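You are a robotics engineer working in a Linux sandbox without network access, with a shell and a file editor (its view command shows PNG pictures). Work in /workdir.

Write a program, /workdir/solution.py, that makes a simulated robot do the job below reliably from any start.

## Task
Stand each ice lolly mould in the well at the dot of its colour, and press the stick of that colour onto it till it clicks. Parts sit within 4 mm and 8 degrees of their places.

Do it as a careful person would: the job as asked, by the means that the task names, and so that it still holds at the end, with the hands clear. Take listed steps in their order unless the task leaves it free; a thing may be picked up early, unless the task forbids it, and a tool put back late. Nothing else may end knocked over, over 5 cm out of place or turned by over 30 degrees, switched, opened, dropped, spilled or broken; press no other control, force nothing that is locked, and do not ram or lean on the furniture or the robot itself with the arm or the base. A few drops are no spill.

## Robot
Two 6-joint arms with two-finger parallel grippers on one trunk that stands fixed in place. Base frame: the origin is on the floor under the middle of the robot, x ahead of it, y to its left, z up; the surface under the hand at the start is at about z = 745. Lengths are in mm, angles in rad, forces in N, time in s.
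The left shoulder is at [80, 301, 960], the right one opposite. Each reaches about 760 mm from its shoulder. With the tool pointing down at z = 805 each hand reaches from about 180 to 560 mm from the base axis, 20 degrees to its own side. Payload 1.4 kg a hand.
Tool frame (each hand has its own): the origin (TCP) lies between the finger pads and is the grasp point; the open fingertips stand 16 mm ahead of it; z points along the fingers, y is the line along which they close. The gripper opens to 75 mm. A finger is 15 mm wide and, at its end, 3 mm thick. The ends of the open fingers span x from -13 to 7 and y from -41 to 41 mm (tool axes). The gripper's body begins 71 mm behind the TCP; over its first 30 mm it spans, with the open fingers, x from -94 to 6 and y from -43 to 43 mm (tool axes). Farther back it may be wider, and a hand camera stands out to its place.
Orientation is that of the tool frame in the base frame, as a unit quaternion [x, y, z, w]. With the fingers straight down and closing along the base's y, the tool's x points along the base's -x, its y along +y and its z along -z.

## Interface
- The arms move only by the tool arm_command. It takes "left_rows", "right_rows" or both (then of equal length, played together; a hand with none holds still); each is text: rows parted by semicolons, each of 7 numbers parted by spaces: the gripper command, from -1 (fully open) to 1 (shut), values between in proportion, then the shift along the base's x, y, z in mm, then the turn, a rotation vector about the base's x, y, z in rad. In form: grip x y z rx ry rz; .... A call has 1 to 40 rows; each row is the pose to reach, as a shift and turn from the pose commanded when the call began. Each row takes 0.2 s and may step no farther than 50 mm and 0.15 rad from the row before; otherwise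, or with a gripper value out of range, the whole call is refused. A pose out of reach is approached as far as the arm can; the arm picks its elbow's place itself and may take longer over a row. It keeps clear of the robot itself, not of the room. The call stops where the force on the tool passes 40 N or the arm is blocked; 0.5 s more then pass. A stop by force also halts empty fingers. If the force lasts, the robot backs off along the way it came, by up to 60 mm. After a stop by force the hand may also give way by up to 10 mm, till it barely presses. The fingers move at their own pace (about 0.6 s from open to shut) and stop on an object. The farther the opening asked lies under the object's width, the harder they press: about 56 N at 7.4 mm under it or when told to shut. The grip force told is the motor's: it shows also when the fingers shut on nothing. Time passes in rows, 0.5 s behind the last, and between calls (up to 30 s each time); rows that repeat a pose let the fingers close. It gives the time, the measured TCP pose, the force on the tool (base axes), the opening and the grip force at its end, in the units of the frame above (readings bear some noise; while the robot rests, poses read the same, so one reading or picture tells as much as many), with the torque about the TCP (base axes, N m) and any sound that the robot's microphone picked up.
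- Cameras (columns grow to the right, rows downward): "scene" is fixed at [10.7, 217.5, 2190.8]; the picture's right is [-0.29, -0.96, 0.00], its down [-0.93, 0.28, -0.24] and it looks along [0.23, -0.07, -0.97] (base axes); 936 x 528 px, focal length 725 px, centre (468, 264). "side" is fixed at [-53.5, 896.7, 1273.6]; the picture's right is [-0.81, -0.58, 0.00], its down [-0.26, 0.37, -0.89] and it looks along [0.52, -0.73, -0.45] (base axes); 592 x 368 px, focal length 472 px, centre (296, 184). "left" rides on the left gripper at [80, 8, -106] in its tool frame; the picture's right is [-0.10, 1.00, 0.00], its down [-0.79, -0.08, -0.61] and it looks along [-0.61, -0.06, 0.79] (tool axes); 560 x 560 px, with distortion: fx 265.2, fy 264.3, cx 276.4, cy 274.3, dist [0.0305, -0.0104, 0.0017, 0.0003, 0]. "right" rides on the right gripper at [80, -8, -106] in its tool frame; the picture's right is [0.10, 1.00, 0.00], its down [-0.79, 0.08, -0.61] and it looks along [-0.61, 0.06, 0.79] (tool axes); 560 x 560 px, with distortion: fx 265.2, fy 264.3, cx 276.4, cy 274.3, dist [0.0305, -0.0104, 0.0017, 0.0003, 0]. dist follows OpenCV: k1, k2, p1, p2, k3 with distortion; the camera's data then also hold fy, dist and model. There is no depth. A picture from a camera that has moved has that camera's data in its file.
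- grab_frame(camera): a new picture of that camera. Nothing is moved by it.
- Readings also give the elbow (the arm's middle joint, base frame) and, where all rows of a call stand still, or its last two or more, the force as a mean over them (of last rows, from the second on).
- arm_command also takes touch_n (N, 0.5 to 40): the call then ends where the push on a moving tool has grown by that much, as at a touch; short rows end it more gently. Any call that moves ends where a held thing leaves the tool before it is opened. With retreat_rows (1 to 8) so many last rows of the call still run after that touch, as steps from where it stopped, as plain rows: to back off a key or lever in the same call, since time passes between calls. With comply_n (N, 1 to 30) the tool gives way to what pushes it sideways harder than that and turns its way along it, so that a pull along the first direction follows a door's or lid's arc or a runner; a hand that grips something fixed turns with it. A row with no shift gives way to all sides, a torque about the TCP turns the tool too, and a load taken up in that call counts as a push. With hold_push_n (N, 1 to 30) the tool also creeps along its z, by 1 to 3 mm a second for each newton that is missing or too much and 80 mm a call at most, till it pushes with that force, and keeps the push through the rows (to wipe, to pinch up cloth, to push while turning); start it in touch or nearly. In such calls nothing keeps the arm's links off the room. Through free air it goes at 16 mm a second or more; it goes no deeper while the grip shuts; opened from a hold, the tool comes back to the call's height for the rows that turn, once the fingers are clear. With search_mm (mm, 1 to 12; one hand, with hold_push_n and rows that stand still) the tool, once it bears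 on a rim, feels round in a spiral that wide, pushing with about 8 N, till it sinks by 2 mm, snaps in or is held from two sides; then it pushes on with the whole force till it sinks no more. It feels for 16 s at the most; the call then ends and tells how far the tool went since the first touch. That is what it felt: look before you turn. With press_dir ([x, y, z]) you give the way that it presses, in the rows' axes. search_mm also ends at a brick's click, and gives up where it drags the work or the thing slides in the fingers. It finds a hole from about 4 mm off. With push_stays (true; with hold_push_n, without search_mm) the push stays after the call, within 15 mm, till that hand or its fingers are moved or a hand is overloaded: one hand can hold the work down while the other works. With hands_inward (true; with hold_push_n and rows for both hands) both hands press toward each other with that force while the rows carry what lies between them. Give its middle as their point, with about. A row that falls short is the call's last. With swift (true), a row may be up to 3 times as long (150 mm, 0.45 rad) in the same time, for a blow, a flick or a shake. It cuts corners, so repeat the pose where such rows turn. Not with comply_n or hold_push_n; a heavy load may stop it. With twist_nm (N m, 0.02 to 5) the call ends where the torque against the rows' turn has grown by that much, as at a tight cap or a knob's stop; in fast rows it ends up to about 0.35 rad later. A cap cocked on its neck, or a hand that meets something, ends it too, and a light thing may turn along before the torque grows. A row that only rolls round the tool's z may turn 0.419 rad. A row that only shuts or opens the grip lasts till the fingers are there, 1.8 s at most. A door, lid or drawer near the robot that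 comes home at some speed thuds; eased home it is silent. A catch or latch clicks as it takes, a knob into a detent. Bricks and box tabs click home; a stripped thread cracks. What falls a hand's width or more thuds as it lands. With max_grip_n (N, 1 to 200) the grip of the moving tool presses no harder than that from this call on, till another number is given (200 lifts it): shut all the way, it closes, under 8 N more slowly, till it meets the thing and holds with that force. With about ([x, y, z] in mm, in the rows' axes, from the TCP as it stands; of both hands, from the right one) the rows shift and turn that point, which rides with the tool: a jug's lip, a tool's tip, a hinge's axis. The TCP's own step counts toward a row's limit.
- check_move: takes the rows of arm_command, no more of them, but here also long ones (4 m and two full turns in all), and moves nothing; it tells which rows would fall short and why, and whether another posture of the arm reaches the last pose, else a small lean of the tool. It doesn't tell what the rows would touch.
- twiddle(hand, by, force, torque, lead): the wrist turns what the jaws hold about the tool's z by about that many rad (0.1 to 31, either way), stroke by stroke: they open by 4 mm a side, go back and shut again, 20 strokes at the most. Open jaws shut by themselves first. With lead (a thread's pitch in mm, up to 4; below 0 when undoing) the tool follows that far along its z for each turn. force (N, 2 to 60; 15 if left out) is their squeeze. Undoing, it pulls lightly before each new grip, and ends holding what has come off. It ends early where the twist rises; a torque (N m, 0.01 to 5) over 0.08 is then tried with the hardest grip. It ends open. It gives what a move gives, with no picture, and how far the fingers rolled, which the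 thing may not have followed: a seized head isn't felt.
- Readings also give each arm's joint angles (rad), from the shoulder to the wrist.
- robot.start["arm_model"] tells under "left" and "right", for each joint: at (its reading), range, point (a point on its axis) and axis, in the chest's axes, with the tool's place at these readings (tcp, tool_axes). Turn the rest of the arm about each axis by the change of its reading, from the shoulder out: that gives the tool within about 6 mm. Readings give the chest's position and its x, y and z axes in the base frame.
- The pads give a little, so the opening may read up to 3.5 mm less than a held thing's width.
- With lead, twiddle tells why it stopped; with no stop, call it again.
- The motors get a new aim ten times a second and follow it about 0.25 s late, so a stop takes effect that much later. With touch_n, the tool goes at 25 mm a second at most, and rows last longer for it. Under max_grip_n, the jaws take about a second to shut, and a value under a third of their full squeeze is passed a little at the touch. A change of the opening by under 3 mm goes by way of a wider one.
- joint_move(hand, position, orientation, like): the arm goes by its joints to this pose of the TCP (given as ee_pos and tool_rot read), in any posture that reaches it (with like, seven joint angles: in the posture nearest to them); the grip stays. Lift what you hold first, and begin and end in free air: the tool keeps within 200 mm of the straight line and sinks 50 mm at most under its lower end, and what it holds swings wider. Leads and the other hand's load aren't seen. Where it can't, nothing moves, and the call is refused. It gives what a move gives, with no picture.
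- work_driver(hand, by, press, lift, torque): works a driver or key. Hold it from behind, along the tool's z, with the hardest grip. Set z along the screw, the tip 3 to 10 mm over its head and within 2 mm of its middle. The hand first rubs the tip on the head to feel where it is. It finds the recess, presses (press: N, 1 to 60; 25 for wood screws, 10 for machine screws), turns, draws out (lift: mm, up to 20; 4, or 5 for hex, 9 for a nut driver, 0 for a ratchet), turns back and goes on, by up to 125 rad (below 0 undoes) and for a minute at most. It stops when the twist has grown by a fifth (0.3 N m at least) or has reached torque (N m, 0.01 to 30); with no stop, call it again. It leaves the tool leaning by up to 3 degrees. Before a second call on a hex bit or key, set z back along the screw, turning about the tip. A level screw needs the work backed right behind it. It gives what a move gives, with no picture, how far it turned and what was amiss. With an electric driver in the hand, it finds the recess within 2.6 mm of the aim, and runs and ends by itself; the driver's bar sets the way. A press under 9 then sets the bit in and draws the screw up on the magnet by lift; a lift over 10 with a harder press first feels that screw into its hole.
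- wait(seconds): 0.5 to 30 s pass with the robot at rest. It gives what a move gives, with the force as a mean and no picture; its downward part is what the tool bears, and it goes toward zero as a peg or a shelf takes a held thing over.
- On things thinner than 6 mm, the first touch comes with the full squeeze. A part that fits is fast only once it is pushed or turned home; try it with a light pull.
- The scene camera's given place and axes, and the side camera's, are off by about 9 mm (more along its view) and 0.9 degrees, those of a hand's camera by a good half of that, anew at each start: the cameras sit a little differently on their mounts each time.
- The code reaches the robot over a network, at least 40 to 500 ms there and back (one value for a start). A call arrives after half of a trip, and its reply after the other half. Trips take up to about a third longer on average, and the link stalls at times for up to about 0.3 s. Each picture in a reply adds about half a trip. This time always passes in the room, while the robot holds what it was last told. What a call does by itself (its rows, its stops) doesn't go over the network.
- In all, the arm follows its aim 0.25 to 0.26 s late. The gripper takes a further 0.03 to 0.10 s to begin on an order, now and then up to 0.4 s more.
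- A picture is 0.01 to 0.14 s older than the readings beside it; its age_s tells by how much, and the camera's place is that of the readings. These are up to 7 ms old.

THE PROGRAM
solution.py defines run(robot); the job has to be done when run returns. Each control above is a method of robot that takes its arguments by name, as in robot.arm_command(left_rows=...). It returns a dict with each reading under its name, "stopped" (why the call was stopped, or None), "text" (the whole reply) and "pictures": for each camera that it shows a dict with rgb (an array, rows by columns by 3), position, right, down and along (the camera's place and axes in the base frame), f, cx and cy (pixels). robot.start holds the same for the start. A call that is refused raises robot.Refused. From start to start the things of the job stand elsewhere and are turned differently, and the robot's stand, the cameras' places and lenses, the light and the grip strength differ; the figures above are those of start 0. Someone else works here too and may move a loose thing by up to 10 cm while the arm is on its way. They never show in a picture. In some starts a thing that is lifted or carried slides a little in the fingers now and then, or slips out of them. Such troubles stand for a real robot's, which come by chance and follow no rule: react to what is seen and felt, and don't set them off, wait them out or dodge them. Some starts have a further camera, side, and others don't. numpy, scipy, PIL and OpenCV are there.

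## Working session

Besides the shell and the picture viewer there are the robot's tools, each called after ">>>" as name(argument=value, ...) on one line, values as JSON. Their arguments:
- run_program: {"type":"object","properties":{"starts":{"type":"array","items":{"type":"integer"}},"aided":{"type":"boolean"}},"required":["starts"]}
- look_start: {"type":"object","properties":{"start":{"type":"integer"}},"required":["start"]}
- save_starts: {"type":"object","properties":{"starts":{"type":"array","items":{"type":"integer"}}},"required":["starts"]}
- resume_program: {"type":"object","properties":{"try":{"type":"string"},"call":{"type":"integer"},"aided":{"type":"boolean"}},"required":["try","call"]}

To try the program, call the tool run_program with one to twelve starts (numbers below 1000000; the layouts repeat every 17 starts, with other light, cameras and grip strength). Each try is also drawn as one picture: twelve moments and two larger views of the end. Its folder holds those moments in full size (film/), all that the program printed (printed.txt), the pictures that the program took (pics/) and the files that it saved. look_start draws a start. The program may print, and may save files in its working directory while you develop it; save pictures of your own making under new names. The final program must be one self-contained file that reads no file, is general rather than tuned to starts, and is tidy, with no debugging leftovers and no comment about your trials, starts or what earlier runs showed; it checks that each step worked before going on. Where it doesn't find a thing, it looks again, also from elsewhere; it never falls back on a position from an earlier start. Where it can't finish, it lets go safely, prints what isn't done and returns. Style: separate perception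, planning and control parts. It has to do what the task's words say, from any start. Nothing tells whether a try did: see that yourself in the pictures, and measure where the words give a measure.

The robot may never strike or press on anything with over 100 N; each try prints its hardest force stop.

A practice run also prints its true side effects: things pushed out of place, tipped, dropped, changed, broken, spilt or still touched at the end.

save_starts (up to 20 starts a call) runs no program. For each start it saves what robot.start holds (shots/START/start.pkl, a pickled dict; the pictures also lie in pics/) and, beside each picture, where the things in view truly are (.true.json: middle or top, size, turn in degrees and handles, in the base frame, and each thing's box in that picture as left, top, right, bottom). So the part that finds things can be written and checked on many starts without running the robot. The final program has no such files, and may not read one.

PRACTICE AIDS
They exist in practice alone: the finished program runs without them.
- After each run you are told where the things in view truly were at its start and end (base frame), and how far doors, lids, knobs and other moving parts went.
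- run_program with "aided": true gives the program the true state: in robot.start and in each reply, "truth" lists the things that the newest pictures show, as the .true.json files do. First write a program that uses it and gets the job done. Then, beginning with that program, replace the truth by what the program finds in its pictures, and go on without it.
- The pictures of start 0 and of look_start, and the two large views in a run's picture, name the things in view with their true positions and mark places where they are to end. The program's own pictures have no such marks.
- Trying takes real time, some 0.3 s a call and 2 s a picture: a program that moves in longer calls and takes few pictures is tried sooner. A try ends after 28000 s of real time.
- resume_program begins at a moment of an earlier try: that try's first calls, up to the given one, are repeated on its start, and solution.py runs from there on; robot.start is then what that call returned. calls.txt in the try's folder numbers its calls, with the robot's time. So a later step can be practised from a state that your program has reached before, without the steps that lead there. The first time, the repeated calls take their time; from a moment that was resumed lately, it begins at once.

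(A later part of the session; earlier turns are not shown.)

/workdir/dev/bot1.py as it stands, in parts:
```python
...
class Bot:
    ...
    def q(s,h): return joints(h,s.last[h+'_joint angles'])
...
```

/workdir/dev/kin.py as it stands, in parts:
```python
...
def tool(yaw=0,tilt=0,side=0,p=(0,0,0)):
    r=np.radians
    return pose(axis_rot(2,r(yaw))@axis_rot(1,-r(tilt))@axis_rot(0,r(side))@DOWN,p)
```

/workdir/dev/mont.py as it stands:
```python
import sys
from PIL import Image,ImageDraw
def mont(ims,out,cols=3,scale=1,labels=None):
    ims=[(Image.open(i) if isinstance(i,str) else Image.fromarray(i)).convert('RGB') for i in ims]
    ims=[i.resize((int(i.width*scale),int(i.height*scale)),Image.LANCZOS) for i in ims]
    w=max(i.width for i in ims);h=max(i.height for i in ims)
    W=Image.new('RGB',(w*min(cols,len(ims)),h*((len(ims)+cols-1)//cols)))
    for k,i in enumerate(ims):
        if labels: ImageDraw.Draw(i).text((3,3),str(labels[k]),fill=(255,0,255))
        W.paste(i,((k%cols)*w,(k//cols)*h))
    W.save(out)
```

View /workdir/v/a.png

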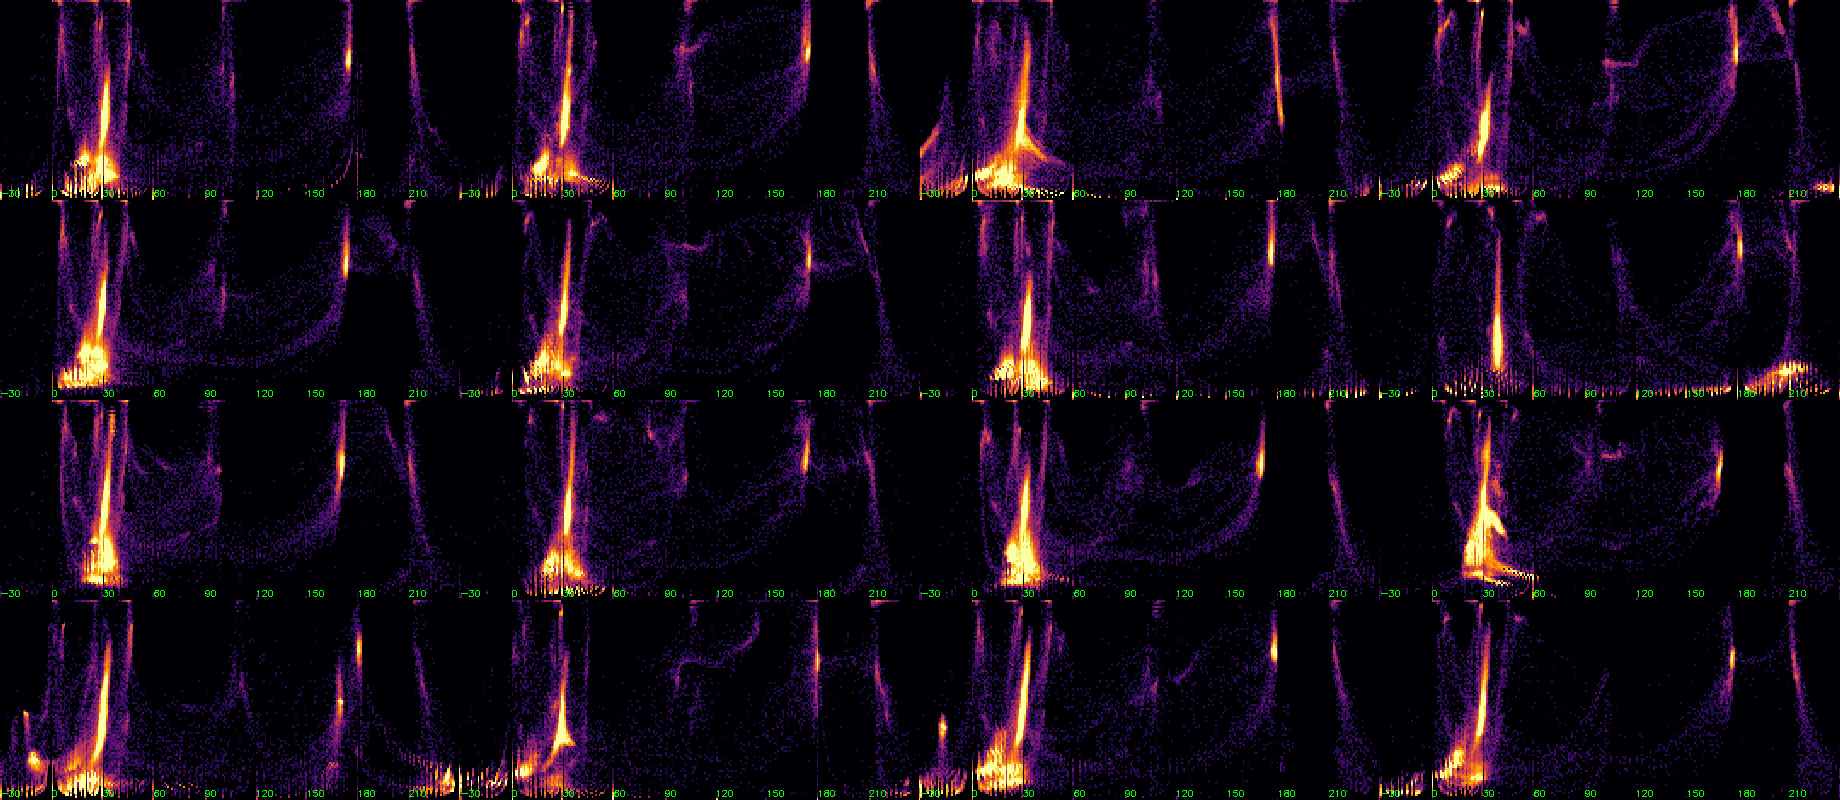

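```bash
cd /workdir; mkdir -p src; cat > src/a_geometry.py <<'E'
"""Fills an ice lolly stand: each mould into its well, each stick pressed onto its mould.

Parts of the program: geometry, shapes, perception, planning, control, the job.
Lengths are in mm, angles in rad, poses are 4x4 matrices in the base frame.
"""
import itertools
from functools import cached_property, lru_cache

import cv2
import numpy as np
from scipy.spatial import ConvexHull
from scipy.spatial.transform import Rotation

# ======================================================================================
# Geometry: poses and the kinematics of the arms
# ======================================================================================

HANDS = ("left", "right")
SIDE = {"left": 1.0, "right": -1.0}
OTHER = {"left": "right", "right": "left"}
UP = np.array([0.0, 0.0, 1.0])
POINT_DOWN = np.diag([-1.0, 1.0, -1.0])
JOINT_AXES = (2, 1, 1, 1, 0, 2)
JOINT_LOW = np.array([-2.58, -1.535, -1.535, -3.106, -1.535, -2.059])
JOINT_HIGH = np.array([2.58, 2.059, 1.483, -0.035, 1.535, 2.059])
UPPER_ARM, FOREARM = 264.0, float(np.hypot(245, 60))
rad = np.radians


def unit(v):
    return v / (np.linalg.norm(v, axis=-1, keepdims=True) + 1e-12)


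def ramp(x, zero, one):
    return np.clip((x - zero) / (one - zero), 0, 1)


def pose(R=np.eye(3), p=(0, 0, 0)):
    R, p = np.asarray(R), np.asarray(p, float)
    T = np.zeros(np.broadcast_shapes(R.shape[:-2], p.shape[:-1]) + (4, 4))
    T[..., :3, :3], T[..., :3, 3], T[..., 3, 3] = R, p, 1
    return T


def shift(x=0.0, y=0.0, z=0.0):
    return pose(p=(x, y, z))


def turn(axis, angle):
    """Pose that turns about coordinate axis 0, 1 or 2; the angle may be an array."""
    angle = np.asarray(angle, float)
    T = np.zeros(angle.shape + (4, 4))
    i, j = (axis + 1) % 3, (axis + 2) % 3
    T[..., axis, axis] = T[..., 3, 3] = 1
    T[..., i, i] = T[..., j, j] = np.cos(angle)
    T[..., j, i] = np.sin(angle)
    T[..., i, j] = -T[..., j, i]
    return T


def inv(T):
    R = np.swapaxes(T[..., :3, :3], -1, -2)
    return pose(R, -(R @ T[..., :3, 3:])[..., 0])


def carry(T, points):
    """Points (n, 3) moved by a pose, or by each of an array of poses."""
    return points @ np.swapaxes(T[..., :3, :3], -1, -2) + T[..., None, :3, 3]


def from_vector(v):
    """Pose from six numbers: a shift and a rotation vector."""
    return pose(cv2.Rodrigues(np.array(v[3:], float))[0], v[:3])


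def to_vector(T):
    return np.concatenate([T[..., :3, 3], Rotation.from_matrix(T[..., :3, :3]).as_rotvec()], -1)


def adjoint(T):
    """Matrix that rewrites a small motion given in the frame T in T's parent frame."""
    R, A = T[:3, :3], np.zeros((6, 6))
    A[:3, :3] = A[3:, 3:] = R
    A[:3, 3:] = np.cross(T[:3, 3], R, axisb=0, axisc=0)
    return A


def apart(A, B):
    """Distance and angle between two poses."""
    v = to_vector(inv(A) @ B)
    return np.linalg.norm(v[..., :3], axis=-1), np.linalg.norm(v[..., 3:], axis=-1)


def tool_pose(p, yaw=0.0, tilt=0.0):
    """Tool at p that points down, leaning by tilt toward the direction yaw."""
    return pose(p=p) @ turn(2, yaw) @ turn(1, -np.asarray(tilt)) @ pose(POINT_DOWN)


def joints_from_reading(hand, q):
    s = SIDE[hand]
    return np.array([-s * q[0], q[1], q[3] - np.pi / 2, q[4] - np.pi / 2, s * (q[5] - np.pi / 2), s * q[6]])


def joints_to_reading(hand, a):
    s = SIDE[hand]
    return [-s * a[0], a[1], 0.0, a[2] + np.pi / 2, a[3] + np.pi / 2, s * a[4] + np.pi / 2, s * a[5]]


def link_frames(hand, a):
    """Frames of the six links and of the tool."""
    offsets = ((60, 300 * SIDE[hand], 960), (20, 0, 0), (0, 0, UPPER_ARM), (245, 0, 60), (0, 0, -74), (0, 0, -35.3))
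    T, frames = np.eye(4), []
    for j, offset in enumerate(offsets):
        step = turn(JOINT_AXES[j], a[..., j])
        step[..., :3, 3] = offset
        T = T @ step
        frames.append(T)
    return frames + [T @ pose(POINT_DOWN, (-44, 0, -131))]


def forward(hand, a):
    return link_frames(hand, np.asarray(a, float))[-1]


def inverse(hand, T):
    """Joint angles for tool poses, and the room left to the arm's limits (below 0: out of reach)."""
    R = T[..., :3, :3]
    wrist = T[..., :3, 3] + R @ np.array([-44, 0, -166.3]) - np.array([60, 300 * SIDE[hand], 960])
    yaw = np.arctan2(wrist[..., 1], wrist[..., 0])
    M = turn(2, -yaw)[..., :3, :3] @ R @ POINT_DOWN
    swing = -np.arcsin(np.clip(M[..., 1, 2], -1, 1))
    pitch = np.arctan2(M[..., 0, 2], M[..., 2, 2])
    roll = np.arctan2(M[..., 1, 0], M[..., 1, 1])
    x = np.hypot(wrist[..., 0], wrist[..., 1]) - 20 + 74 * np.sin(pitch)
    z = wrist[..., 2] + 74 * np.cos(pitch)
    span = np.hypot(x, z)
    bend = np.arccos(np.clip((span ** 2 - UPPER_ARM ** 2 - FOREARM ** 2) / (2 * UPPER_ARM * FOREARM), -1, 1))
    shoulder = np.arctan2(x, z) - np.arctan2(FOREARM * np.sin(bend), UPPER_ARM + FOREARM * np.cos(bend))
    elbow = bend - np.arctan2(245, 60)
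    a = np.stack([yaw, shoulder, elbow, pitch - shoulder - elbow, swing, roll], -1)
    room = np.minimum(a - JOINT_LOW, JOINT_HIGH - a).min(-1)
    return a, np.minimum(room, (UPPER_ARM + FOREARM - span) / 100)


def tool_jacobian(hand, a):
    """Small motion of the tool, in its own frame, for a turn of each joint."""
    frames = link_frames(hand, a)
    back = inv(frames[-1])
    return np.stack([adjoint(back @ F)[:, 3 + k] for F, k in zip(frames, JOINT_AXES)], 1)
E
cat > src/b_shapes.py <<'E'
# ======================================================================================
# Shapes: the things of the job and the gripper, each a set of convex blocks
# ======================================================================================

COLOURS = ("red", "orange", "yellow", "green", "blue")
TABLE_Z = 745.0
#DIMS


def rounded(width, depth, radius, z, x=0.0, y=0.0, steps=4):
    """Outline of a rounded rectangle at height z, counter-clockwise."""
    arcs = []
    for k, (sx, sy) in enumerate(((1, 1), (-1, 1), (-1, -1), (1, -1))):
        a = (k + np.linspace(0, 1, steps)) * np.pi / 2
        arcs.append(np.c_[x + sx * (width / 2 - radius) + radius * np.cos(a),
                          y + sy * (depth / 2 - radius) + radius * np.sin(a), np.full(steps, z)])
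    return np.vstack(arcs)


def circle(radius, x, y, z):
    a = np.arange(16) * np.pi / 8
    return np.c_[x + radius * np.cos(a), y + radius * np.sin(a), np.full(16, z)]


def box(xs, ys, zs):
    return np.array(list(itertools.product(xs, ys, zs)), float)


def points_along(a, b, spacing):
    n = max(1, round(np.linalg.norm(b - a) / spacing))
    return a + (b - a) * ((np.arange(n) + 0.5) / n)[:, None]


class Block:
    """Convex hull of some corners, with its face planes and its edges."""

    def __init__(self, *corners):
        corners = np.vstack(corners)
        hull = ConvexHull(corners)
        self.corners = corners[hull.vertices]
        self.centre = (corners.min(0) + corners.max(0)) / 2
        self.radius = np.linalg.norm(corners - self.centre, axis=1).max()
        _, first, face = np.unique(hull.equations.round(4) + 0.0, axis=0, return_index=True, return_inverse=True)
        self.planes = hull.equations[first]
        self.edges = []
        for i, (simplex, neighbours) in enumerate(zip(hull.simplices, hull.neighbors)):
            for k, j in enumerate(neighbours):
                if j > i and face[i] != face[j]:
                    a, b = corners[np.delete(simplex, k)]
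                    self.edges.append((a, b, hull.equations[i, :3], hull.equations[j, :3]))


class Shape:
    """Blocks, with points on the edges that a picture can show.

    A block's outline counts where nothing of the same shape lies behind it. A loop is a line
    on a face that looks up: (corners, feature, +1 if the feature is inside else -1).
    """

    def __init__(self, blocks, feature, spacing, loops=(), outlined=None, centre=None):
        self.blocks, self.feature = blocks, feature
        self.corners = np.vstack([b.corners for b in blocks])
        self.centre = (self.corners.min(0) + self.corners.max(0)) / 2 if centre is None else np.array(centre, float)
        self.radius = np.linalg.norm(self.corners - self.centre, axis=1).max()
        rows, features = [], []
        for index in range(len(blocks)) if outlined is None else outlined:
            for a, b, n1, n2 in blocks[index].edges:
                for p in points_along(a, b, spacing):
                    rows.append([*p, *unit(b - a), *n1, *n2, *unit(n1 + n2), index])
                    features.append(feature)
        for corners, loop_feature, sense in loops:
            for a, b in zip(corners, np.roll(corners, -1, 0)):
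                along = unit(b - a)
                for p in points_along(a, b, spacing):
                    rows.append([*p, *along, *UP, *UP, *(sense * np.cross(along, UP)), -1])
                    features.append(loop_feature)
        rows = np.array(rows).reshape(-1, 16)
        self.points, self.tangents, self.face1, self.face2, self.outward = np.split(rows[:, :15], 5, 1)
        self.owner, self.features = rows[:, 15].astype(int), np.array(features)


def make_mould(d):
    blocks = [Block(rounded(d["foot_x"], d["foot_y"], d["foot_r"], 0), rounded(d["x"], d["y"], d["r"], d["height"]))]
    mouth = rounded(d["x"] - 2 * d["wall"], d["y"] - 2 * d["wall"], d["r"] - d["wall"], d["height"])
    return Shape(blocks, "own", 2.0, [(mouth, "light", -1)])


def make_stick(d):
    """The origin is the middle of the flange's underside; z runs toward the handle."""
    ball = np.array([v for v in itertools.product((-1, 0, 1), repeat=3) if 0 < np.abs(v).sum() < 3], float)
    blocks = [
        Block(rounded(d["x"], d["y"], d["r"], 0), rounded(d["x"], d["y"], d["r"], d["flange"])),
        Block(rounded(d["plug_x"], d["plug_y"], d["plug_r"], 0),
              rounded(d["plug_x"], d["plug_y"], d["plug_r"], d["chamfer"] - d["plug"]),
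              rounded(d["plug_x"] - 2 * d["chamfer"], d["plug_y"] - 2 * d["chamfer"], d["plug_r"] - d["chamfer"], -d["plug"])),
        Block(rounded(d["blade_x"], d["blade_y"], 1.2, -d["plug"], steps=3),
              rounded(d["blade_x"], d["blade_y"], 1.2, d["point"] - d["blade"], steps=3),
              rounded(d["blade_x"] - 1, d["point_y"], 0.7, -d["blade"], steps=3)),
        Block(rounded(d["grip_x"], d["neck_y"], d["grip_r"], d["flange"], steps=3),
              rounded(d["grip_x"], d["grip_y"], d["grip_r"], d["grip"] - 2, steps=3),
              rounded(d["grip_x"] - 3, d["grip_y"] - 3, d["grip_r"] - 1.5, d["grip"], steps=3))]
    blocks += [Block(unit(ball) * d["ear_r"] + (0, s * d["ear_y"], d["ear_z"])) for s in (-1, 1)]
    return Shape(blocks, "own", 2.0)


def make_stand(d):
    blocks = [Block(rounded(d["x"], d["y"], d["r"], 0), rounded(d["x"], d["y"], d["r"], d["plate"]))]
    loops = []
    for k in range(5):
        x = (k - 2) * d["pitch"]
        top = rounded(d["well_x"], d["well_y"], d["well_r"], d["height"], x, d["row"])
        blocks.append(Block(rounded(d["well_x"], d["well_y"], d["well_r"], d["plate"], x, d["row"]), top))
        mouth = rounded(d["well_x"] - 2 * d["wall"], d["well_y"] - 2 * d["wall"], d["well_r"] - d["wall"], d["height"], x, d["row"])
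        loops += [(top, "light", 1), (mouth, "light", -1), (circle(d["dot_r"], x, d["dot_y"], d["plate"] + 0.3), "pale", -1)]
    return Shape(blocks, "pale", 4.0, loops, outlined=[0])


def tray_blocks(d):
    """Floor and rim; the first block is the whole tray."""
    outer = [Block(rounded(d["x"], d["y"], d["r"], z), rounded(d["x"], d["y"], d["r"], 0)) for z in (d["rim"], 4)]
    rim = rounded(d["x"] - 4, d["y"] - 4, d["r"] - 2, 0, steps=3)
    walls = []
    for a, b in zip(rim, np.roll(rim, -1, 0)):
        across = 2 * np.cross(unit(b - a), UP)
        walls.append(Block([p + s * across + z * UP for p in (a, b) for s in (-1, 1) for z in (0, d["rim"])]))
    return outer[0], [outer[1]] + walls


def make_tray(d):
    return Shape(tray_blocks(d)[1], "teal", 6.0, [(rounded(d["x"], d["y"], d["r"], d["rim"] - 2), "teal", 1)], outlined=[])


def make_rack(d):
    """A tray with two bridges, whose holes hold sticks upright."""
    blocks = tray_blocks(d)[1]
    loops = [(rounded(d["x"], d["y"], d["r"], d["rim"] - 2), "pale", 1)]
    for y, half, holes in ((-d["row"], d["front"], (-50, 0, 50)), (d["row"], d["back"], (-25, 25))):
        ys = (y - d["deck"] / 2, y + d["deck"] / 2)
        blocks.append(Block(box((-half, half), ys, (d["height"] - 3, d["height"]))))
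        blocks += [Block(box((s * half, s * (half - 3)), ys, (4, d["height"] - 3))) for s in (-1, 1)]
        loops.append((box((-half, half), ys, [d["height"]])[[0, 2, 3, 1]], "light", 1))
        loops += [(circle(d["hole_r"], x, y, d["height"]), "light", -1) for x in holes]
    return Shape(blocks, "pale", 5.0, loops, outlined=[])


def make_leaflet(d):
    """A board that leans back on a prop; the origin is under its lower edge."""
    half = d["x"] / 2
    return Shape([Block(box((-half, half), [0], (0, 2)), box((-half, half), [d["y"]], (0, d["height"])))], "pale", 10.0, outlined=[])


MOULD_SHAPE, STICK_SHAPE, STAND_SHAPE = make_mould(MOULD), make_stick(STICK), make_stand(STAND)
TRAY_SHAPE, RACK_SHAPE, LEAFLET_SHAPE = make_tray(TRAY), make_rack(RACK), make_leaflet(LEAFLET)

# Sections through a finger: height along the tool's z, least x, inner face's set-back, thickness.
FINGER = ((16, -5, 0, 2.5), (0, -18, 0, 5), (-12, -29, 0, 6.5), (-32, -50, 0.8, 14), (-52, -94, 1.5, 22), (-64, -94, 1.5, 25))
FINGER_FRONT = 6.5


@lru_cache(None)
def finger_shape(sign):
    """The finger on one side of the tool's y, when shut."""
    sections = [box((x, FINGER_FRONT), (sign * back, sign * thick), [z]) for z, x, back, thick in FINGER]
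    return Shape([Block(a, b) for a, b in zip(sections, sections[1:])], "dark", 3.0)


def rod(a, b, radius):
    axis = unit(np.subtract(b, a))
    u = unit(np.cross(axis, (0.3, 0.9, 0.1)))
    ring = circle(radius, 0, 0, 0)[::2, :2] @ np.array([u, np.cross(axis, u)])
    return Block(ring + a, ring + b)


PALM_SHAPE = Shape([Block(box((-94, 8), (-52, 52), (-84, -60))), rod((-44, 0, -84), (-44, 0, -195), 31)], "dark", 10.0, outlined=[])
E
cat > src/dims.py <<'E'
MOULD = dict(x=27.0, y=41.0, r=6.5, height=72.0, foot_x=22.0, foot_y=35.0, foot_r=5.5, wall=2.0)
STICK = dict(x=29.0, y=43.0, r=7.5, flange=2.5, plug_x=22.0, plug_y=36.0, plug_r=5.0, plug=8.0, chamfer=1.5,
             blade_x=3.0, blade_y=10.0, blade=56.0, point=4.0, point_y=5.0,
             grip_x=9.0, grip_y=22.0, neck_y=20.0, grip_r=3.5, grip=32.0, ear_r=3.3, ear_y=8.5, ear_z=31.7)
STAND = dict(x=248.0, y=84.0, r=12.0, plate=4.0, height=36.0, pitch=46.0, row=6.0, well_x=34.0, well_y=48.0, well_r=11.0,
             wall=3.0, dot_y=-30.0, dot_r=6.0)
TRAY = dict(x=190.0, y=220.0, r=20.0, rim=12.0)
RACK = dict(x=190.0, y=220.0, r=20.0, rim=12.0, row=50.0, deck=42.0, front=75.0, back=75.0, height=60.0, hole_r=6.5)
LEAFLET = dict(x=420.0, y=193.0, height=265.0)
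E
cat > src/c_vision.py <<'E'
# ======================================================================================
# Perception: pictures, and fitting shapes to them
# ======================================================================================

HUE_RANGES = {"red": (-22, -12, 12, 17), "orange": (13, 18, 31, 37), "yellow": (35, 40, 60, 70),
              "green": (62, 75, 135, 150), "teal": (150, 160, 185, 193), "blue": (188, 196, 230, 245)}


class View:
    """A picture, freed of distortion, with maps that tell how much each pixel shows a feature."""

    def __init__(self, camera, picture):
        self.camera, self.rgb = camera, picture["rgb"]
        self.focal = np.array([picture["f"], picture.get("fy", picture["f"])])
        self.middle = np.array([picture["cx"], picture["cy"]]) - 0.5
        if "dist" in picture:
            K = np.array([[self.focal[0], 0, self.middle[0]], [0, self.focal[1], self.middle[1]], [0, 0, 1]])
            maps = cv2.initUndistortRectifyMap(K, np.array(picture["dist"], float), None, K, self.rgb.shape[1::-1], cv2.CV_32FC1)
            self.rgb = cv2.remap(self.rgb, *maps, cv2.INTER_CUBIC, borderMode=cv2.BORDER_REPLICATE)
        axes = np.stack([picture["right"], picture["down"], picture["along"]], 1)
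        self.pose = pose(Rotation.from_matrix(axes).as_matrix(), picture["position"])
        self.size = np.array(self.rgb.shape[1::-1])
        self.robot = []
        self.maps = {}

    def project(self, points):
        """Pixels and depths of base frame points."""
        X = (points - self.pose[:3, 3]) @ self.pose[:3, :3]
        return X[..., :2] / np.maximum(X[..., 2:], 1) * self.focal + self.middle, X[..., 2]

    def shows(self, points, border=3):
        pixels, depth = self.project(points)
        return (depth > 20) & (pixels >= border).all(-1) & (pixels <= self.size - 1 - border).all(-1)

    def rays(self, pixels):
        flat = (np.asarray(pixels, float) - self.middle) / self.focal
        return np.concatenate([flat, np.ones_like(flat[..., :1])], -1) @ self.pose[:3, :3].T

    def at_height(self, pixels, z):
        rays = self.rays(pixels)
        return self.pose[:3, 3] + rays * (z - self.pose[2, 3]) / np.minimum(rays[..., 2:], -1e-3)

    def scale(self, point):
        """Pixels for each mm at that point."""
        return self.focal[0] / max(self.project(point)[1], 30)

    @cached_property
    def smooth(self):
        return cv2.GaussianBlur(self.rgb.astype(np.float32), (0, 0), 0.6)

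    @cached_property
    def hsv(self):
        hue, saturation, value = cv2.split(cv2.cvtColor(self.smooth, cv2.COLOR_RGB2HSV))
        return (hue + 60) % 360 - 60, saturation, value

    @cached_property
    def wood(self):
        """The table's hue, and for each pixel the saturation that the table has at its brightness."""
        hue, saturation, value = (c[::3, ::3].ravel() for c in self.hsv)
        wooden = (hue > 24) & (hue < 42) & (saturation > 0.25) & (saturation < 0.8) & (value > 60)
        level, tint = 1.0, 32.0
        usual = lambda v: np.interp(v, (0, 60, 110, 160, 210, 255), (0.9, 0.82, 0.7, 0.55, 0.43, 0.32))
        if wooden.mean() > 0.04:
            tint = float(np.median(hue[wooden]))
            level = float(np.clip(np.median(saturation[wooden] / usual(value[wooden])), 0.75, 1.3))
        table = np.minimum(level * usual(np.arange(256)), 0.88).astype(np.float32)
        return tint, table[self.hsv[2].astype(np.uint8)]

    def feature(self, name):
        if name not in self.maps:
            self.maps[name] = self.compute(name).astype(np.float32)
        return self.maps[name]

    def compute(self, name):
        hue, saturation, value = self.hsv
        if name == "light":
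            return 2.0 * np.log(self.smooth @ np.float32([0.3, 0.5, 0.2]) + 30)
        if name == "dark":
            return ramp(value, 150, 40) * ramp(saturation * value, 55, 25)
        tint, wood = self.wood
        if name == "pale":
            return ramp(saturation / wood, 0.95, 0.4) * ramp(value, 35, 70)
        a, b, c, d = HUE_RANGES[name]
        if name in ("orange", "yellow"):
            off = hue - tint + 32
            beyond = (saturation - wood) / (1 - wood)
            lean = np.clip((32 - off) / 16 if name == "orange" else (off - 36) / 14, -0.3, 0.5)
            return ramp(off, a, b) * ramp(off, d, c) * ramp(beyond + lean, 0.25, 0.7) * ramp(value, 25, 50)
        strong = ramp(saturation, 0.35, 0.55) if name == "red" else ramp(saturation, 0.2, 0.4)
        return ramp(hue, a, b) * ramp(hue, d, c) * strong * ramp(saturation * value, 10, 24)


def sample(image, pixels):
    pixels = pixels.astype(np.float32)
    return cv2.remap(image, pixels[..., 0], pixels[..., 1], cv2.INTER_LINEAR, borderMode=cv2.BORDER_REPLICATE)


def crossings(shape, eye, points, grow=0.0):
    """Where the ray from the eye (0) through each point (1) enters each block; inf if it misses."""
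    entry = np.full((len(points), len(shape.blocks)), np.inf)
    rays = points - eye
    ways = unit(rays)
    for k, block in enumerate(shape.blocks):
        to_block = block.centre - eye
        near = np.flatnonzero(to_block @ to_block - (ways @ to_block) ** 2 < (block.radius + 2 * abs(grow)) ** 2)
        if len(near):
            speed = rays[near] @ block.planes[:, :3].T
            t = (grow - block.planes[:, :3] @ eye - block.planes[:, 3]) / np.where(np.abs(speed) < 1e-9, 1e-9, speed)
            first, last = np.where(speed < 0, t, -np.inf).max(1), np.where(speed < 0, np.inf, t).min(1)
            entry[near, k] = np.where((first < last) & (last > 0), first, np.inf)
    return entry


def hidden(view, points, bodies):
    """Which points lie behind one of the bodies (shape, pose, margin) or behind the robot."""
    covered = np.zeros(len(points), bool)
    eye = view.pose[:3, 3]
    ways = unit(points - eye)
    for shape, T, margin in [*bodies, *view.robot]:
        to_body = T[:3, :3] @ shape.centre + T[:3, 3] - eye
        near = ~covered & (to_body @ to_body - (ways @ to_body) ** 2 < (shape.radius + 2 * margin) ** 2)
        if near.any():
            back = inv(T)
            local_eye, local = carry(back, eye[None])[0], carry(back, points[near])
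            reach = 1 - (3 * margin + 1) / np.linalg.norm(local - local_eye, axis=1)
            covered[near] = crossings(shape, local_eye, local, margin).min(1) < reach
    return covered


class Edges:
    """The edge points of a shape that a view should show, and the edges found near them."""

    CHOICES = 3

    def __init__(self, view, shape, T, colour, bodies):
        self.view = view
        eye = carry(inv(T), view.pose[None, :3, 3])[0]
        sight = unit(eye - shape.points)
        facing1, facing2 = (sight * shape.face1).sum(1), (sight * shape.face2).sum(1)
        keep = np.where(shape.owner < 0, facing1 > 0.15, facing1 * facing2 < 0)
        keep &= view.shows(carry(T, shape.points)) & (np.abs((sight * shape.tangents).sum(1)) < 0.97)
        index = np.flatnonzero(keep)
        owner = shape.owner[index]
        outside = shape.points[index] + np.where(owner < 0, 0, 0.4)[:, None] * shape.outward[index]
        entry = crossings(shape, eye, outside, -0.05)
        entry[np.flatnonzero(owner >= 0), owner[owner >= 0]] = np.inf
        index = index[entry.min(1) > np.where(owner < 0, 0.998, 1e9)]
        index = index[~hidden(view, carry(T, shape.points[index]), bodies)]
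        self.index, self.points = index, shape.points[index]
        self.features = np.where(shape.features[index] == "own", colour or "", shape.features[index])
        pixels = view.project(carry(T, self.points))[0]
        along = view.project(carry(T, self.points + 0.1 * shape.tangents[index]))[0] - pixels
        out = view.project(carry(T, self.points + 0.1 * shape.outward[index]))[0] - pixels
        normals = unit(along[:, ::-1] * (1, -1))
        self.normals = normals * np.where((normals * out).sum(1) < 0, -1, 1)[:, None]
        self.pixels = pixels

    def search(self, reach):
        """Finds for each point the strongest drops of its feature along the outward normal."""
        n = len(self.points)
        steps = np.arange(-reach - 1.5, reach + 1.6, 0.5)
        lines = self.pixels[:, None] + steps[:, None] * self.normals[:, None]
        profile = np.zeros((n, len(steps)), np.float32)
        for name in np.unique(self.features):
            rows = self.features == name
            profile[rows] = sample(self.view.feature(name), lines[rows])
        drop = profile[:, :-4] - profile[:, 4:]
        peak = np.where((drop[:, 1:-1] >= drop[:, :-2]) & (drop[:, 1:-1] > drop[:, 2:]), drop[:, 1:-1], 0)
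        best = np.argsort(-peak, 1)[:, :self.CHOICES]
        rows = np.arange(n)[:, None]
        before, at, after = (drop[rows, best + k] for k in range(3))
        self.offsets = steps[best + 3] + 0.25 * (before - after) / np.minimum(before - 2 * at + after, -1e-6)
        self.strength = ramp(peak[rows, best], 0.08, 0.35)
        self.offsets[self.strength == 0] = 0

    def sharpen(self):
        """Moves each edge found to where the colour itself is halfway between its two sides."""
        steps = np.arange(-3, 3.1, 0.5)
        lines = self.pixels[:, None, None] + (self.offsets[..., None] + steps)[..., None] * self.normals[:, None, None]
        colour = sample(self.view.smooth, lines.reshape(len(lines), -1, 2)).reshape(len(lines), -1, len(steps), 3)
        contrast = colour[:, :, 2] - colour[:, :, -3]
        slope = ((colour[:, :, :-2] - colour[:, :, 2:]) * unit(contrast)[:, :, None]).sum(-1)
        weight = np.maximum(slope - 0.4 * slope.max(-1, keepdims=True), 0) * np.exp(-(steps[1:-1] / 2.5) ** 2)
        self.offsets = self.offsets + (weight * steps[1:-1]).sum(-1) / (weight.sum(-1) + 1e-6)

    def equations(self, T, tolerance):
        """Slopes by a small motion of the shape, misses in pixels, and weights."""
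        view = self.view
        relative = inv(view.pose) @ T
        X = carry(relative, self.points)
        flat = X[:, :2] / X[:, 2:]
        moved = ((flat * view.focal + view.middle - self.pixels) * self.normals).sum(1)
        misses = self.offsets - moved[:, None]
        weights = self.strength / (1 + (misses / tolerance) ** 2) ** 2
        rows, choice = np.arange(len(X)), weights.argmax(1)
        pull = self.normals * view.focal / X[:, 2:]
        slope = np.c_[pull, -(pull * flat).sum(1)] @ relative[:3, :3]
        return np.c_[slope, np.cross(self.points, slope)], misses[rows, choice], weights[rows, choice]


class Fit:
    """A shape's pose drawn onto the edges in some views, starting from and held by a prior."""

    def __init__(self, views, shape, T, covariance, colour=None, bodies=(), reaches=(10, 5, 3), prior=None):
        self.pose, self.support, self.count = T, 0.0, 0
        self.information, self.pull = np.zeros((6, 6)), np.zeros(6)
        prior, stiffness = T if prior is None else prior, np.linalg.inv(covariance)
        for reach in reaches:
            self.edges = [e for e in (Edges(v, shape, self.pose, colour, bodies) for v in views) if len(e.points) > 3]
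            if not self.edges:
                self.support, self.count = 0.0, 0
                return
            for edges in self.edges:
                edges.search(reach)
                if reach <= 3:
                    edges.sharpen()
            for tolerance in (reach, 0.7 * reach, 0.5 * reach, 0.4 * reach):
                J, miss, weight = (np.concatenate(x) for x in zip(*(e.equations(self.pose, tolerance) for e in self.edges)))
                weight = weight / (max(1.0, 0.25 * reach) ** 2 * (0.5 + weight.sum() / 150))
                self.information, self.pull = J.T @ (J * weight[:, None]), J.T @ (miss * weight)
                step = np.linalg.solve(self.information + stiffness, self.pull + stiffness @ to_vector(inv(self.pose) @ prior))
                self.pose = self.pose @ from_vector(step)
                self.pull = self.pull - self.information @ step
        weights = np.concatenate([e.equations(self.pose, 2.5)[2] for e in self.edges])
        self.support, self.count = float(weights.mean()), len(weights)
        self.covariance = np.linalg.inv(self.information + stiffness)


def spread(mm, degrees):
    """Covariance of a pose from its deviations; each may be one number or three."""
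    return np.diag(np.concatenate([np.broadcast_to(mm, 3), rad(np.broadcast_to(degrees, 3))]) ** 2.0)
E
cat > build.py <<'E'
import glob,sys
t='\n\n'.join(open(f).read() for f in sorted(glob.glob('/workdir/src/[a-z]_*.py'))).replace('#DIMS\n',open('/workdir/src/dims.py').read())
open('/workdir/dev/sol.py','w').write(t)
if len(sys.argv)>1:
    if sys.argv[1]!='final': t+='\n\n'+open('/workdir/dev/'+sys.argv[1]+'.py').read()
    open('/workdir/solution.py','w').write(t)
E
cat > dev/viz.py <<'E'
import sys,pickle,time
sys.path.insert(0,'/workdir/dev')
from sol import *
from mont import mont
np.set_printoptions(precision=2,suppress=True,linewidth=170)
def true_pose(t):
    n=t['name'];T=pose(p=t['centre'])@turn(2,rad(t['yaw']))
    if 'stick' in n: return T@shift(z=10.5)
    if 'leaflet' in n: return T@shift(0,-t['size'][1]/2,-t['size'][2]/2)
    return T@shift(z=-t['size'][2]/2)
def shape_of(n):
    for k,s in(('mould',MOULD_SHAPE),('stick',STICK_SHAPE),('stand',STAND_SHAPE),('teal',TRAY_SHAPE),('grey',RACK_SHAPE),('leaflet',LEAFLET_SHAPE)):
        if k in n: return s
def truth(s):
    import glob,json
    T={}
    for k in (s%17,s%17+17):
      for f in glob.glob(f'/workdir/shots/{k}/pics/*.true.json'):
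        for t in json.load(open(f))['things']: T[t['name']]=t
    return T
def draw(view,items,z=2,crop=None,gamma=.75):
    im=cv2.resize((255*(view.rgb/255.)**gamma).astype(np.uint8),None,fx=z,fy=z,interpolation=cv2.INTER_CUBIC)
    for it in items:
        if isinstance(it,Fit):
            for e in it.edges:
                if e.view is not view: continue
                w=e.equations(it.pose,2.5)[2]
                for p,k in zip(view.project(carry(it.pose,e.points))[0],w): cv2.circle(im,tuple(((p+.5)*z*8-4).astype(int)),8,(0,255,255) if k>.4 else(255,0,255),-1,cv2.LINE_AA,3)
        else:
            sh,T=it[:2]
            if len(sh.points): P=Edges(view,sh,T,'red',it[2] if len(it)>2 and isinstance(it[2],list) else []).pixels
            else: P=view.project(carry(T,np.vstack([points_along(a,b,4) for bl in sh.blocks for a,b,_,_ in bl.edges])))[0]
            for p in P:
                if np.abs(p).max()<5000: cv2.circle(im,tuple(((p+.5)*z*8-4).astype(int)),8,(255,255,255) if len(it)<4 else it[3],-1,cv2.LINE_AA,3)
    if crop is not None:
        c,r=crop;c=((np.array(c)+.5)*z).astype(int);r=int(r*z);im=cv2.copyMakeBorder(im,r,r,r,r,0);c=np.clip(c,0,[im.shape[1]-2*r,im.shape[0]-2*r]);im=im[c[1]:c[1]+2*r,c[0]:c[0]+2*r]
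    return im
def gripper(T,gap,m=2): return [(finger_shape(s),T@shift(y=s*gap/2),m) for s in(-1,1)]+[(PALM_SHAPE,T,m)]
def read_pose(last,h): return pose(Rotation.from_quat(last[h+'_tool_rot']).as_matrix(),last[h+'_ee_pos'])
E
python3 build.py; cat > dev/t1.py <<'E'
from viz import *
L,M=pickle.load(open('/workdir/runs/005_start14/log.pkl','rb'));tr=truth(14)
out=[]
for i in (10,12,15,34,37,40):
    l=L[i];v=View(l['cam'],l['pic']);v.robot=gripper(read_pose(l['last'],l['cam']),75,4)
    items=[]
    for n,t in tr.items():
        if 'stick' in n or 'leaflet' in n: continue
        t0=time.time();f=Fit([v],shape_of(n),true_pose(t),spread(10,4),n.split()[0],reaches=(25,14,8,4,3));items.append(f)
        if f.count:print(i,n,f.count,'%.2f'%f.support,to_vector(inv(true_pose(t))@f.pose)*[1,1,1,57,57,57],'%.2f'%(time.time()-t0))
    out.append(draw(v,items)[:800])
mont(out,'/workdir/v/a.png',3,.58)
E
cd dev; python3 t1.py
```

```text
10 white lolly stand 487 0.47 [ -2.3   -2.51  -6.75 -12.74  -0.16  -0.87] 0.04
10 yellow lolly mould 183 0.92 [ 13.4    6.24 -13.77  -1.1    3.75  -1.86] 0.02
10 green lolly mould 126 0.82 [-1.79 -4.28 -7.26  0.72 -0.67 -0.2 ] 0.01
10 teal tray 27 0.95 [-1.13 -2.12 -2.77 -0.67  0.71 -0.17] 0.01
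12 white lolly stand 465 0.45 [-7.94  3.43  2.12  0.11  0.01 -1.49] 0.04
12 orange lolly mould 56 0.73 [-2.75 -1.8   6.17  1.02  0.86 -0.46] 0.01
12 yellow lolly mould 100 0.88 [ 5.87 14.72 -4.25 -1.69  3.79  1.59] 0.01
12 green lolly mould 183 0.91 [  2.98 -18.16  -9.12   2.15  -0.66  -1.41] 0.01
12 blue lolly mould 44 0.72 [ 9.68 -8.03 26.04  3.3   3.43 -1.23] 0.01
12 teal tray 54 0.85 [-7.24  0.44 -0.74  0.89  2.24  0.11] 0.01
15 white lolly stand 489 0.46 [  1.18   4.1  -11.32 -13.34  -1.67  -1.98] 0.03
15 yellow lolly mould 30 0.87 [-0.37  5.39  0.76  5.07  0.51  5.93] 0.01
15 green lolly mould 50 0.93 [ 5.47 -2.76 15.4  -0.55  0.87 -0.18] 0.01
15 teal tray 16 0.99 [-3.14 -0.84 -0.12 -0.27 -0.06 -0.26] 0.01
34 white lolly stand 323 0.42 [ -2.1    3.89 -11.35   1.34  -2.41  -0.86] 0.02
37 white lolly stand 490 0.65 [-43.59   1.29 -26.11  -4.33   1.41   2.73] 0.02
37 red lolly mould 129 0.96 [ 20.84   0.89 -19.83   1.61   0.32   6.17] 0.01
37 orange lolly mould 182 0.54 [ 12.84 -10.97 -16.05  -0.74  -2.66  -1.54] 0.01
37 yellow lolly mould 136 0.89 [ -8.05  12.06 -17.73  -3.12  -0.54  -1.23] 0.01
37 green lolly mould 139 0.89 [ 10.12   8.56 -11.42   2.88   0.07   1.14] 0.01
37 blue lolly mould 178 0.91 [ 20.37   4.74 -17.23   1.84   5.04  -0.65] 0.01
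37 teal tray 42 0.64 [ -1.07  -8.72 -13.33   0.06   4.93  -2.37] 0.01
40 white lolly stand 193 0.46 [ -6.53   4.27 -22.69   7.41  -2.08  -0.19] 0.02
```

View /workdir/v/a.png

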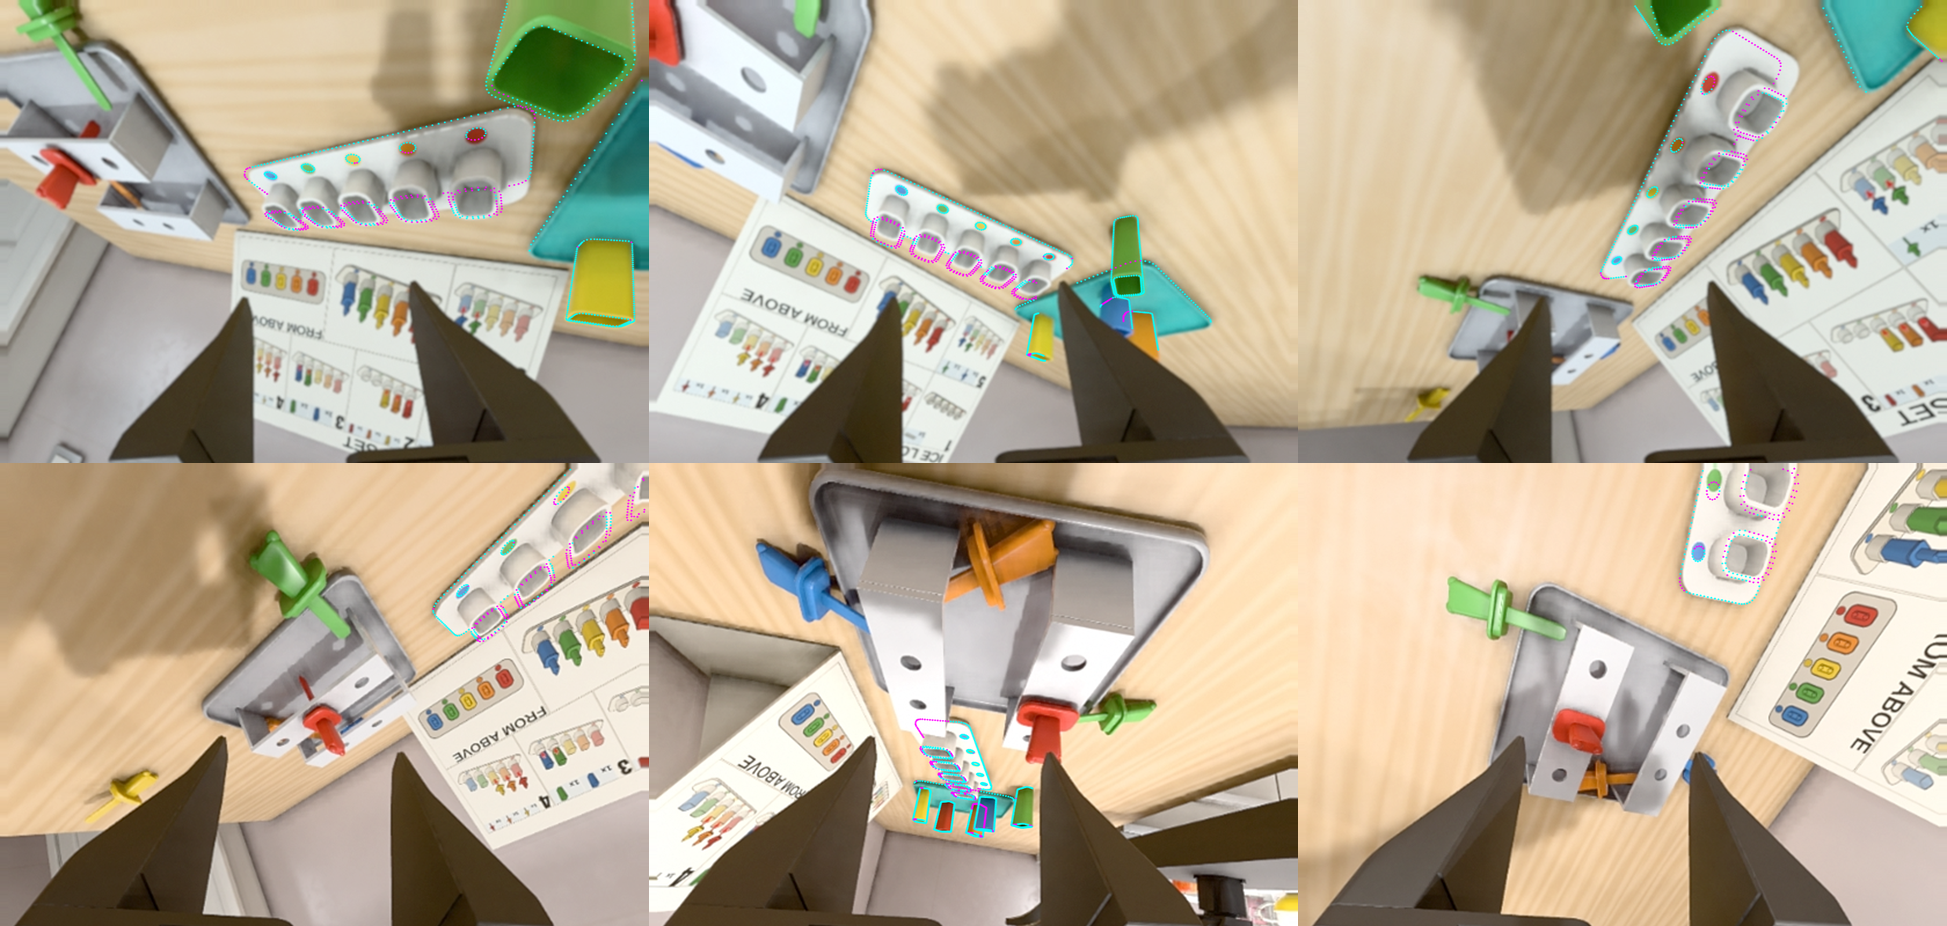

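```bash
cd /workdir/dev; cat > t2.py <<'E'
from viz import *
def rect(v,T,z,xr,yr,k=4,grid=10):
    u,w=np.meshgrid(np.arange(*xr,1/k),np.arange(*yr,1/k));P=np.stack([u,-w,np.full_like(u,z)],-1)
    px=v.project(carry(T,P.reshape(-1,3)))[0].reshape(u.shape+(2,)).astype('f')
    im=cv2.remap(v.rgb,px[...,0],px[...,1],cv2.INTER_CUBIC)
    for x in range(xr[0],xr[1],grid):
        for y in range(yr[0],yr[1],grid): cv2.circle(im,((x-xr[0])*k,(y-yr[0])*k),1 if x and y else 2,(0,0,255),-1)
    for x in range(xr[0],xr[1],2*grid): cv2.putText(im,str(x),((x-xr[0])*k,10),0,.35,(0,0,0))
    for y in range(yr[0],yr[1],2*grid): cv2.putText(im,str(-y),(0,(y-yr[0])*k),0,.35,(0,0,0))
    return im
if __name__=='__main__':
    out=[]
    for s,n,z in((10,'white lolly stand',25),(10,'grey tray',60)):
        d=pickle.load(open(f'../shots/{s}/start.pkl','rb'));v=View('scene',d['pictures']['scene']);t=truth(s)[n]
        T=true_pose(t)
        f=Fit([v],shape_of(n),T,spread((15,15,1),(.2,.2,2)),reaches=(20,10,5,3));print(f.support,to_vector(inv(T)@f.pose))
        out.append(rect(v,f.pose,z,(-140,140),(-120,120),3))
    L,M=pickle.load(open('/workdir/runs/006_start21/log.pkl','rb'))
    out.append(cv2.resize(L[12]['pic']['rgb'][::-1,::-1][320:,320:],(720,720),interpolation=cv2.INTER_CUBIC))
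    mont(out,'/workdir/v/a.png',3,.8)
E
python3 t2.py
```

```text
0.606205996123372 [  1.58 -20.1   -0.    -0.    -0.     0.02]
0.7920143155038647 [  0.41 -14.17   0.31  -0.     0.     0.02]
```

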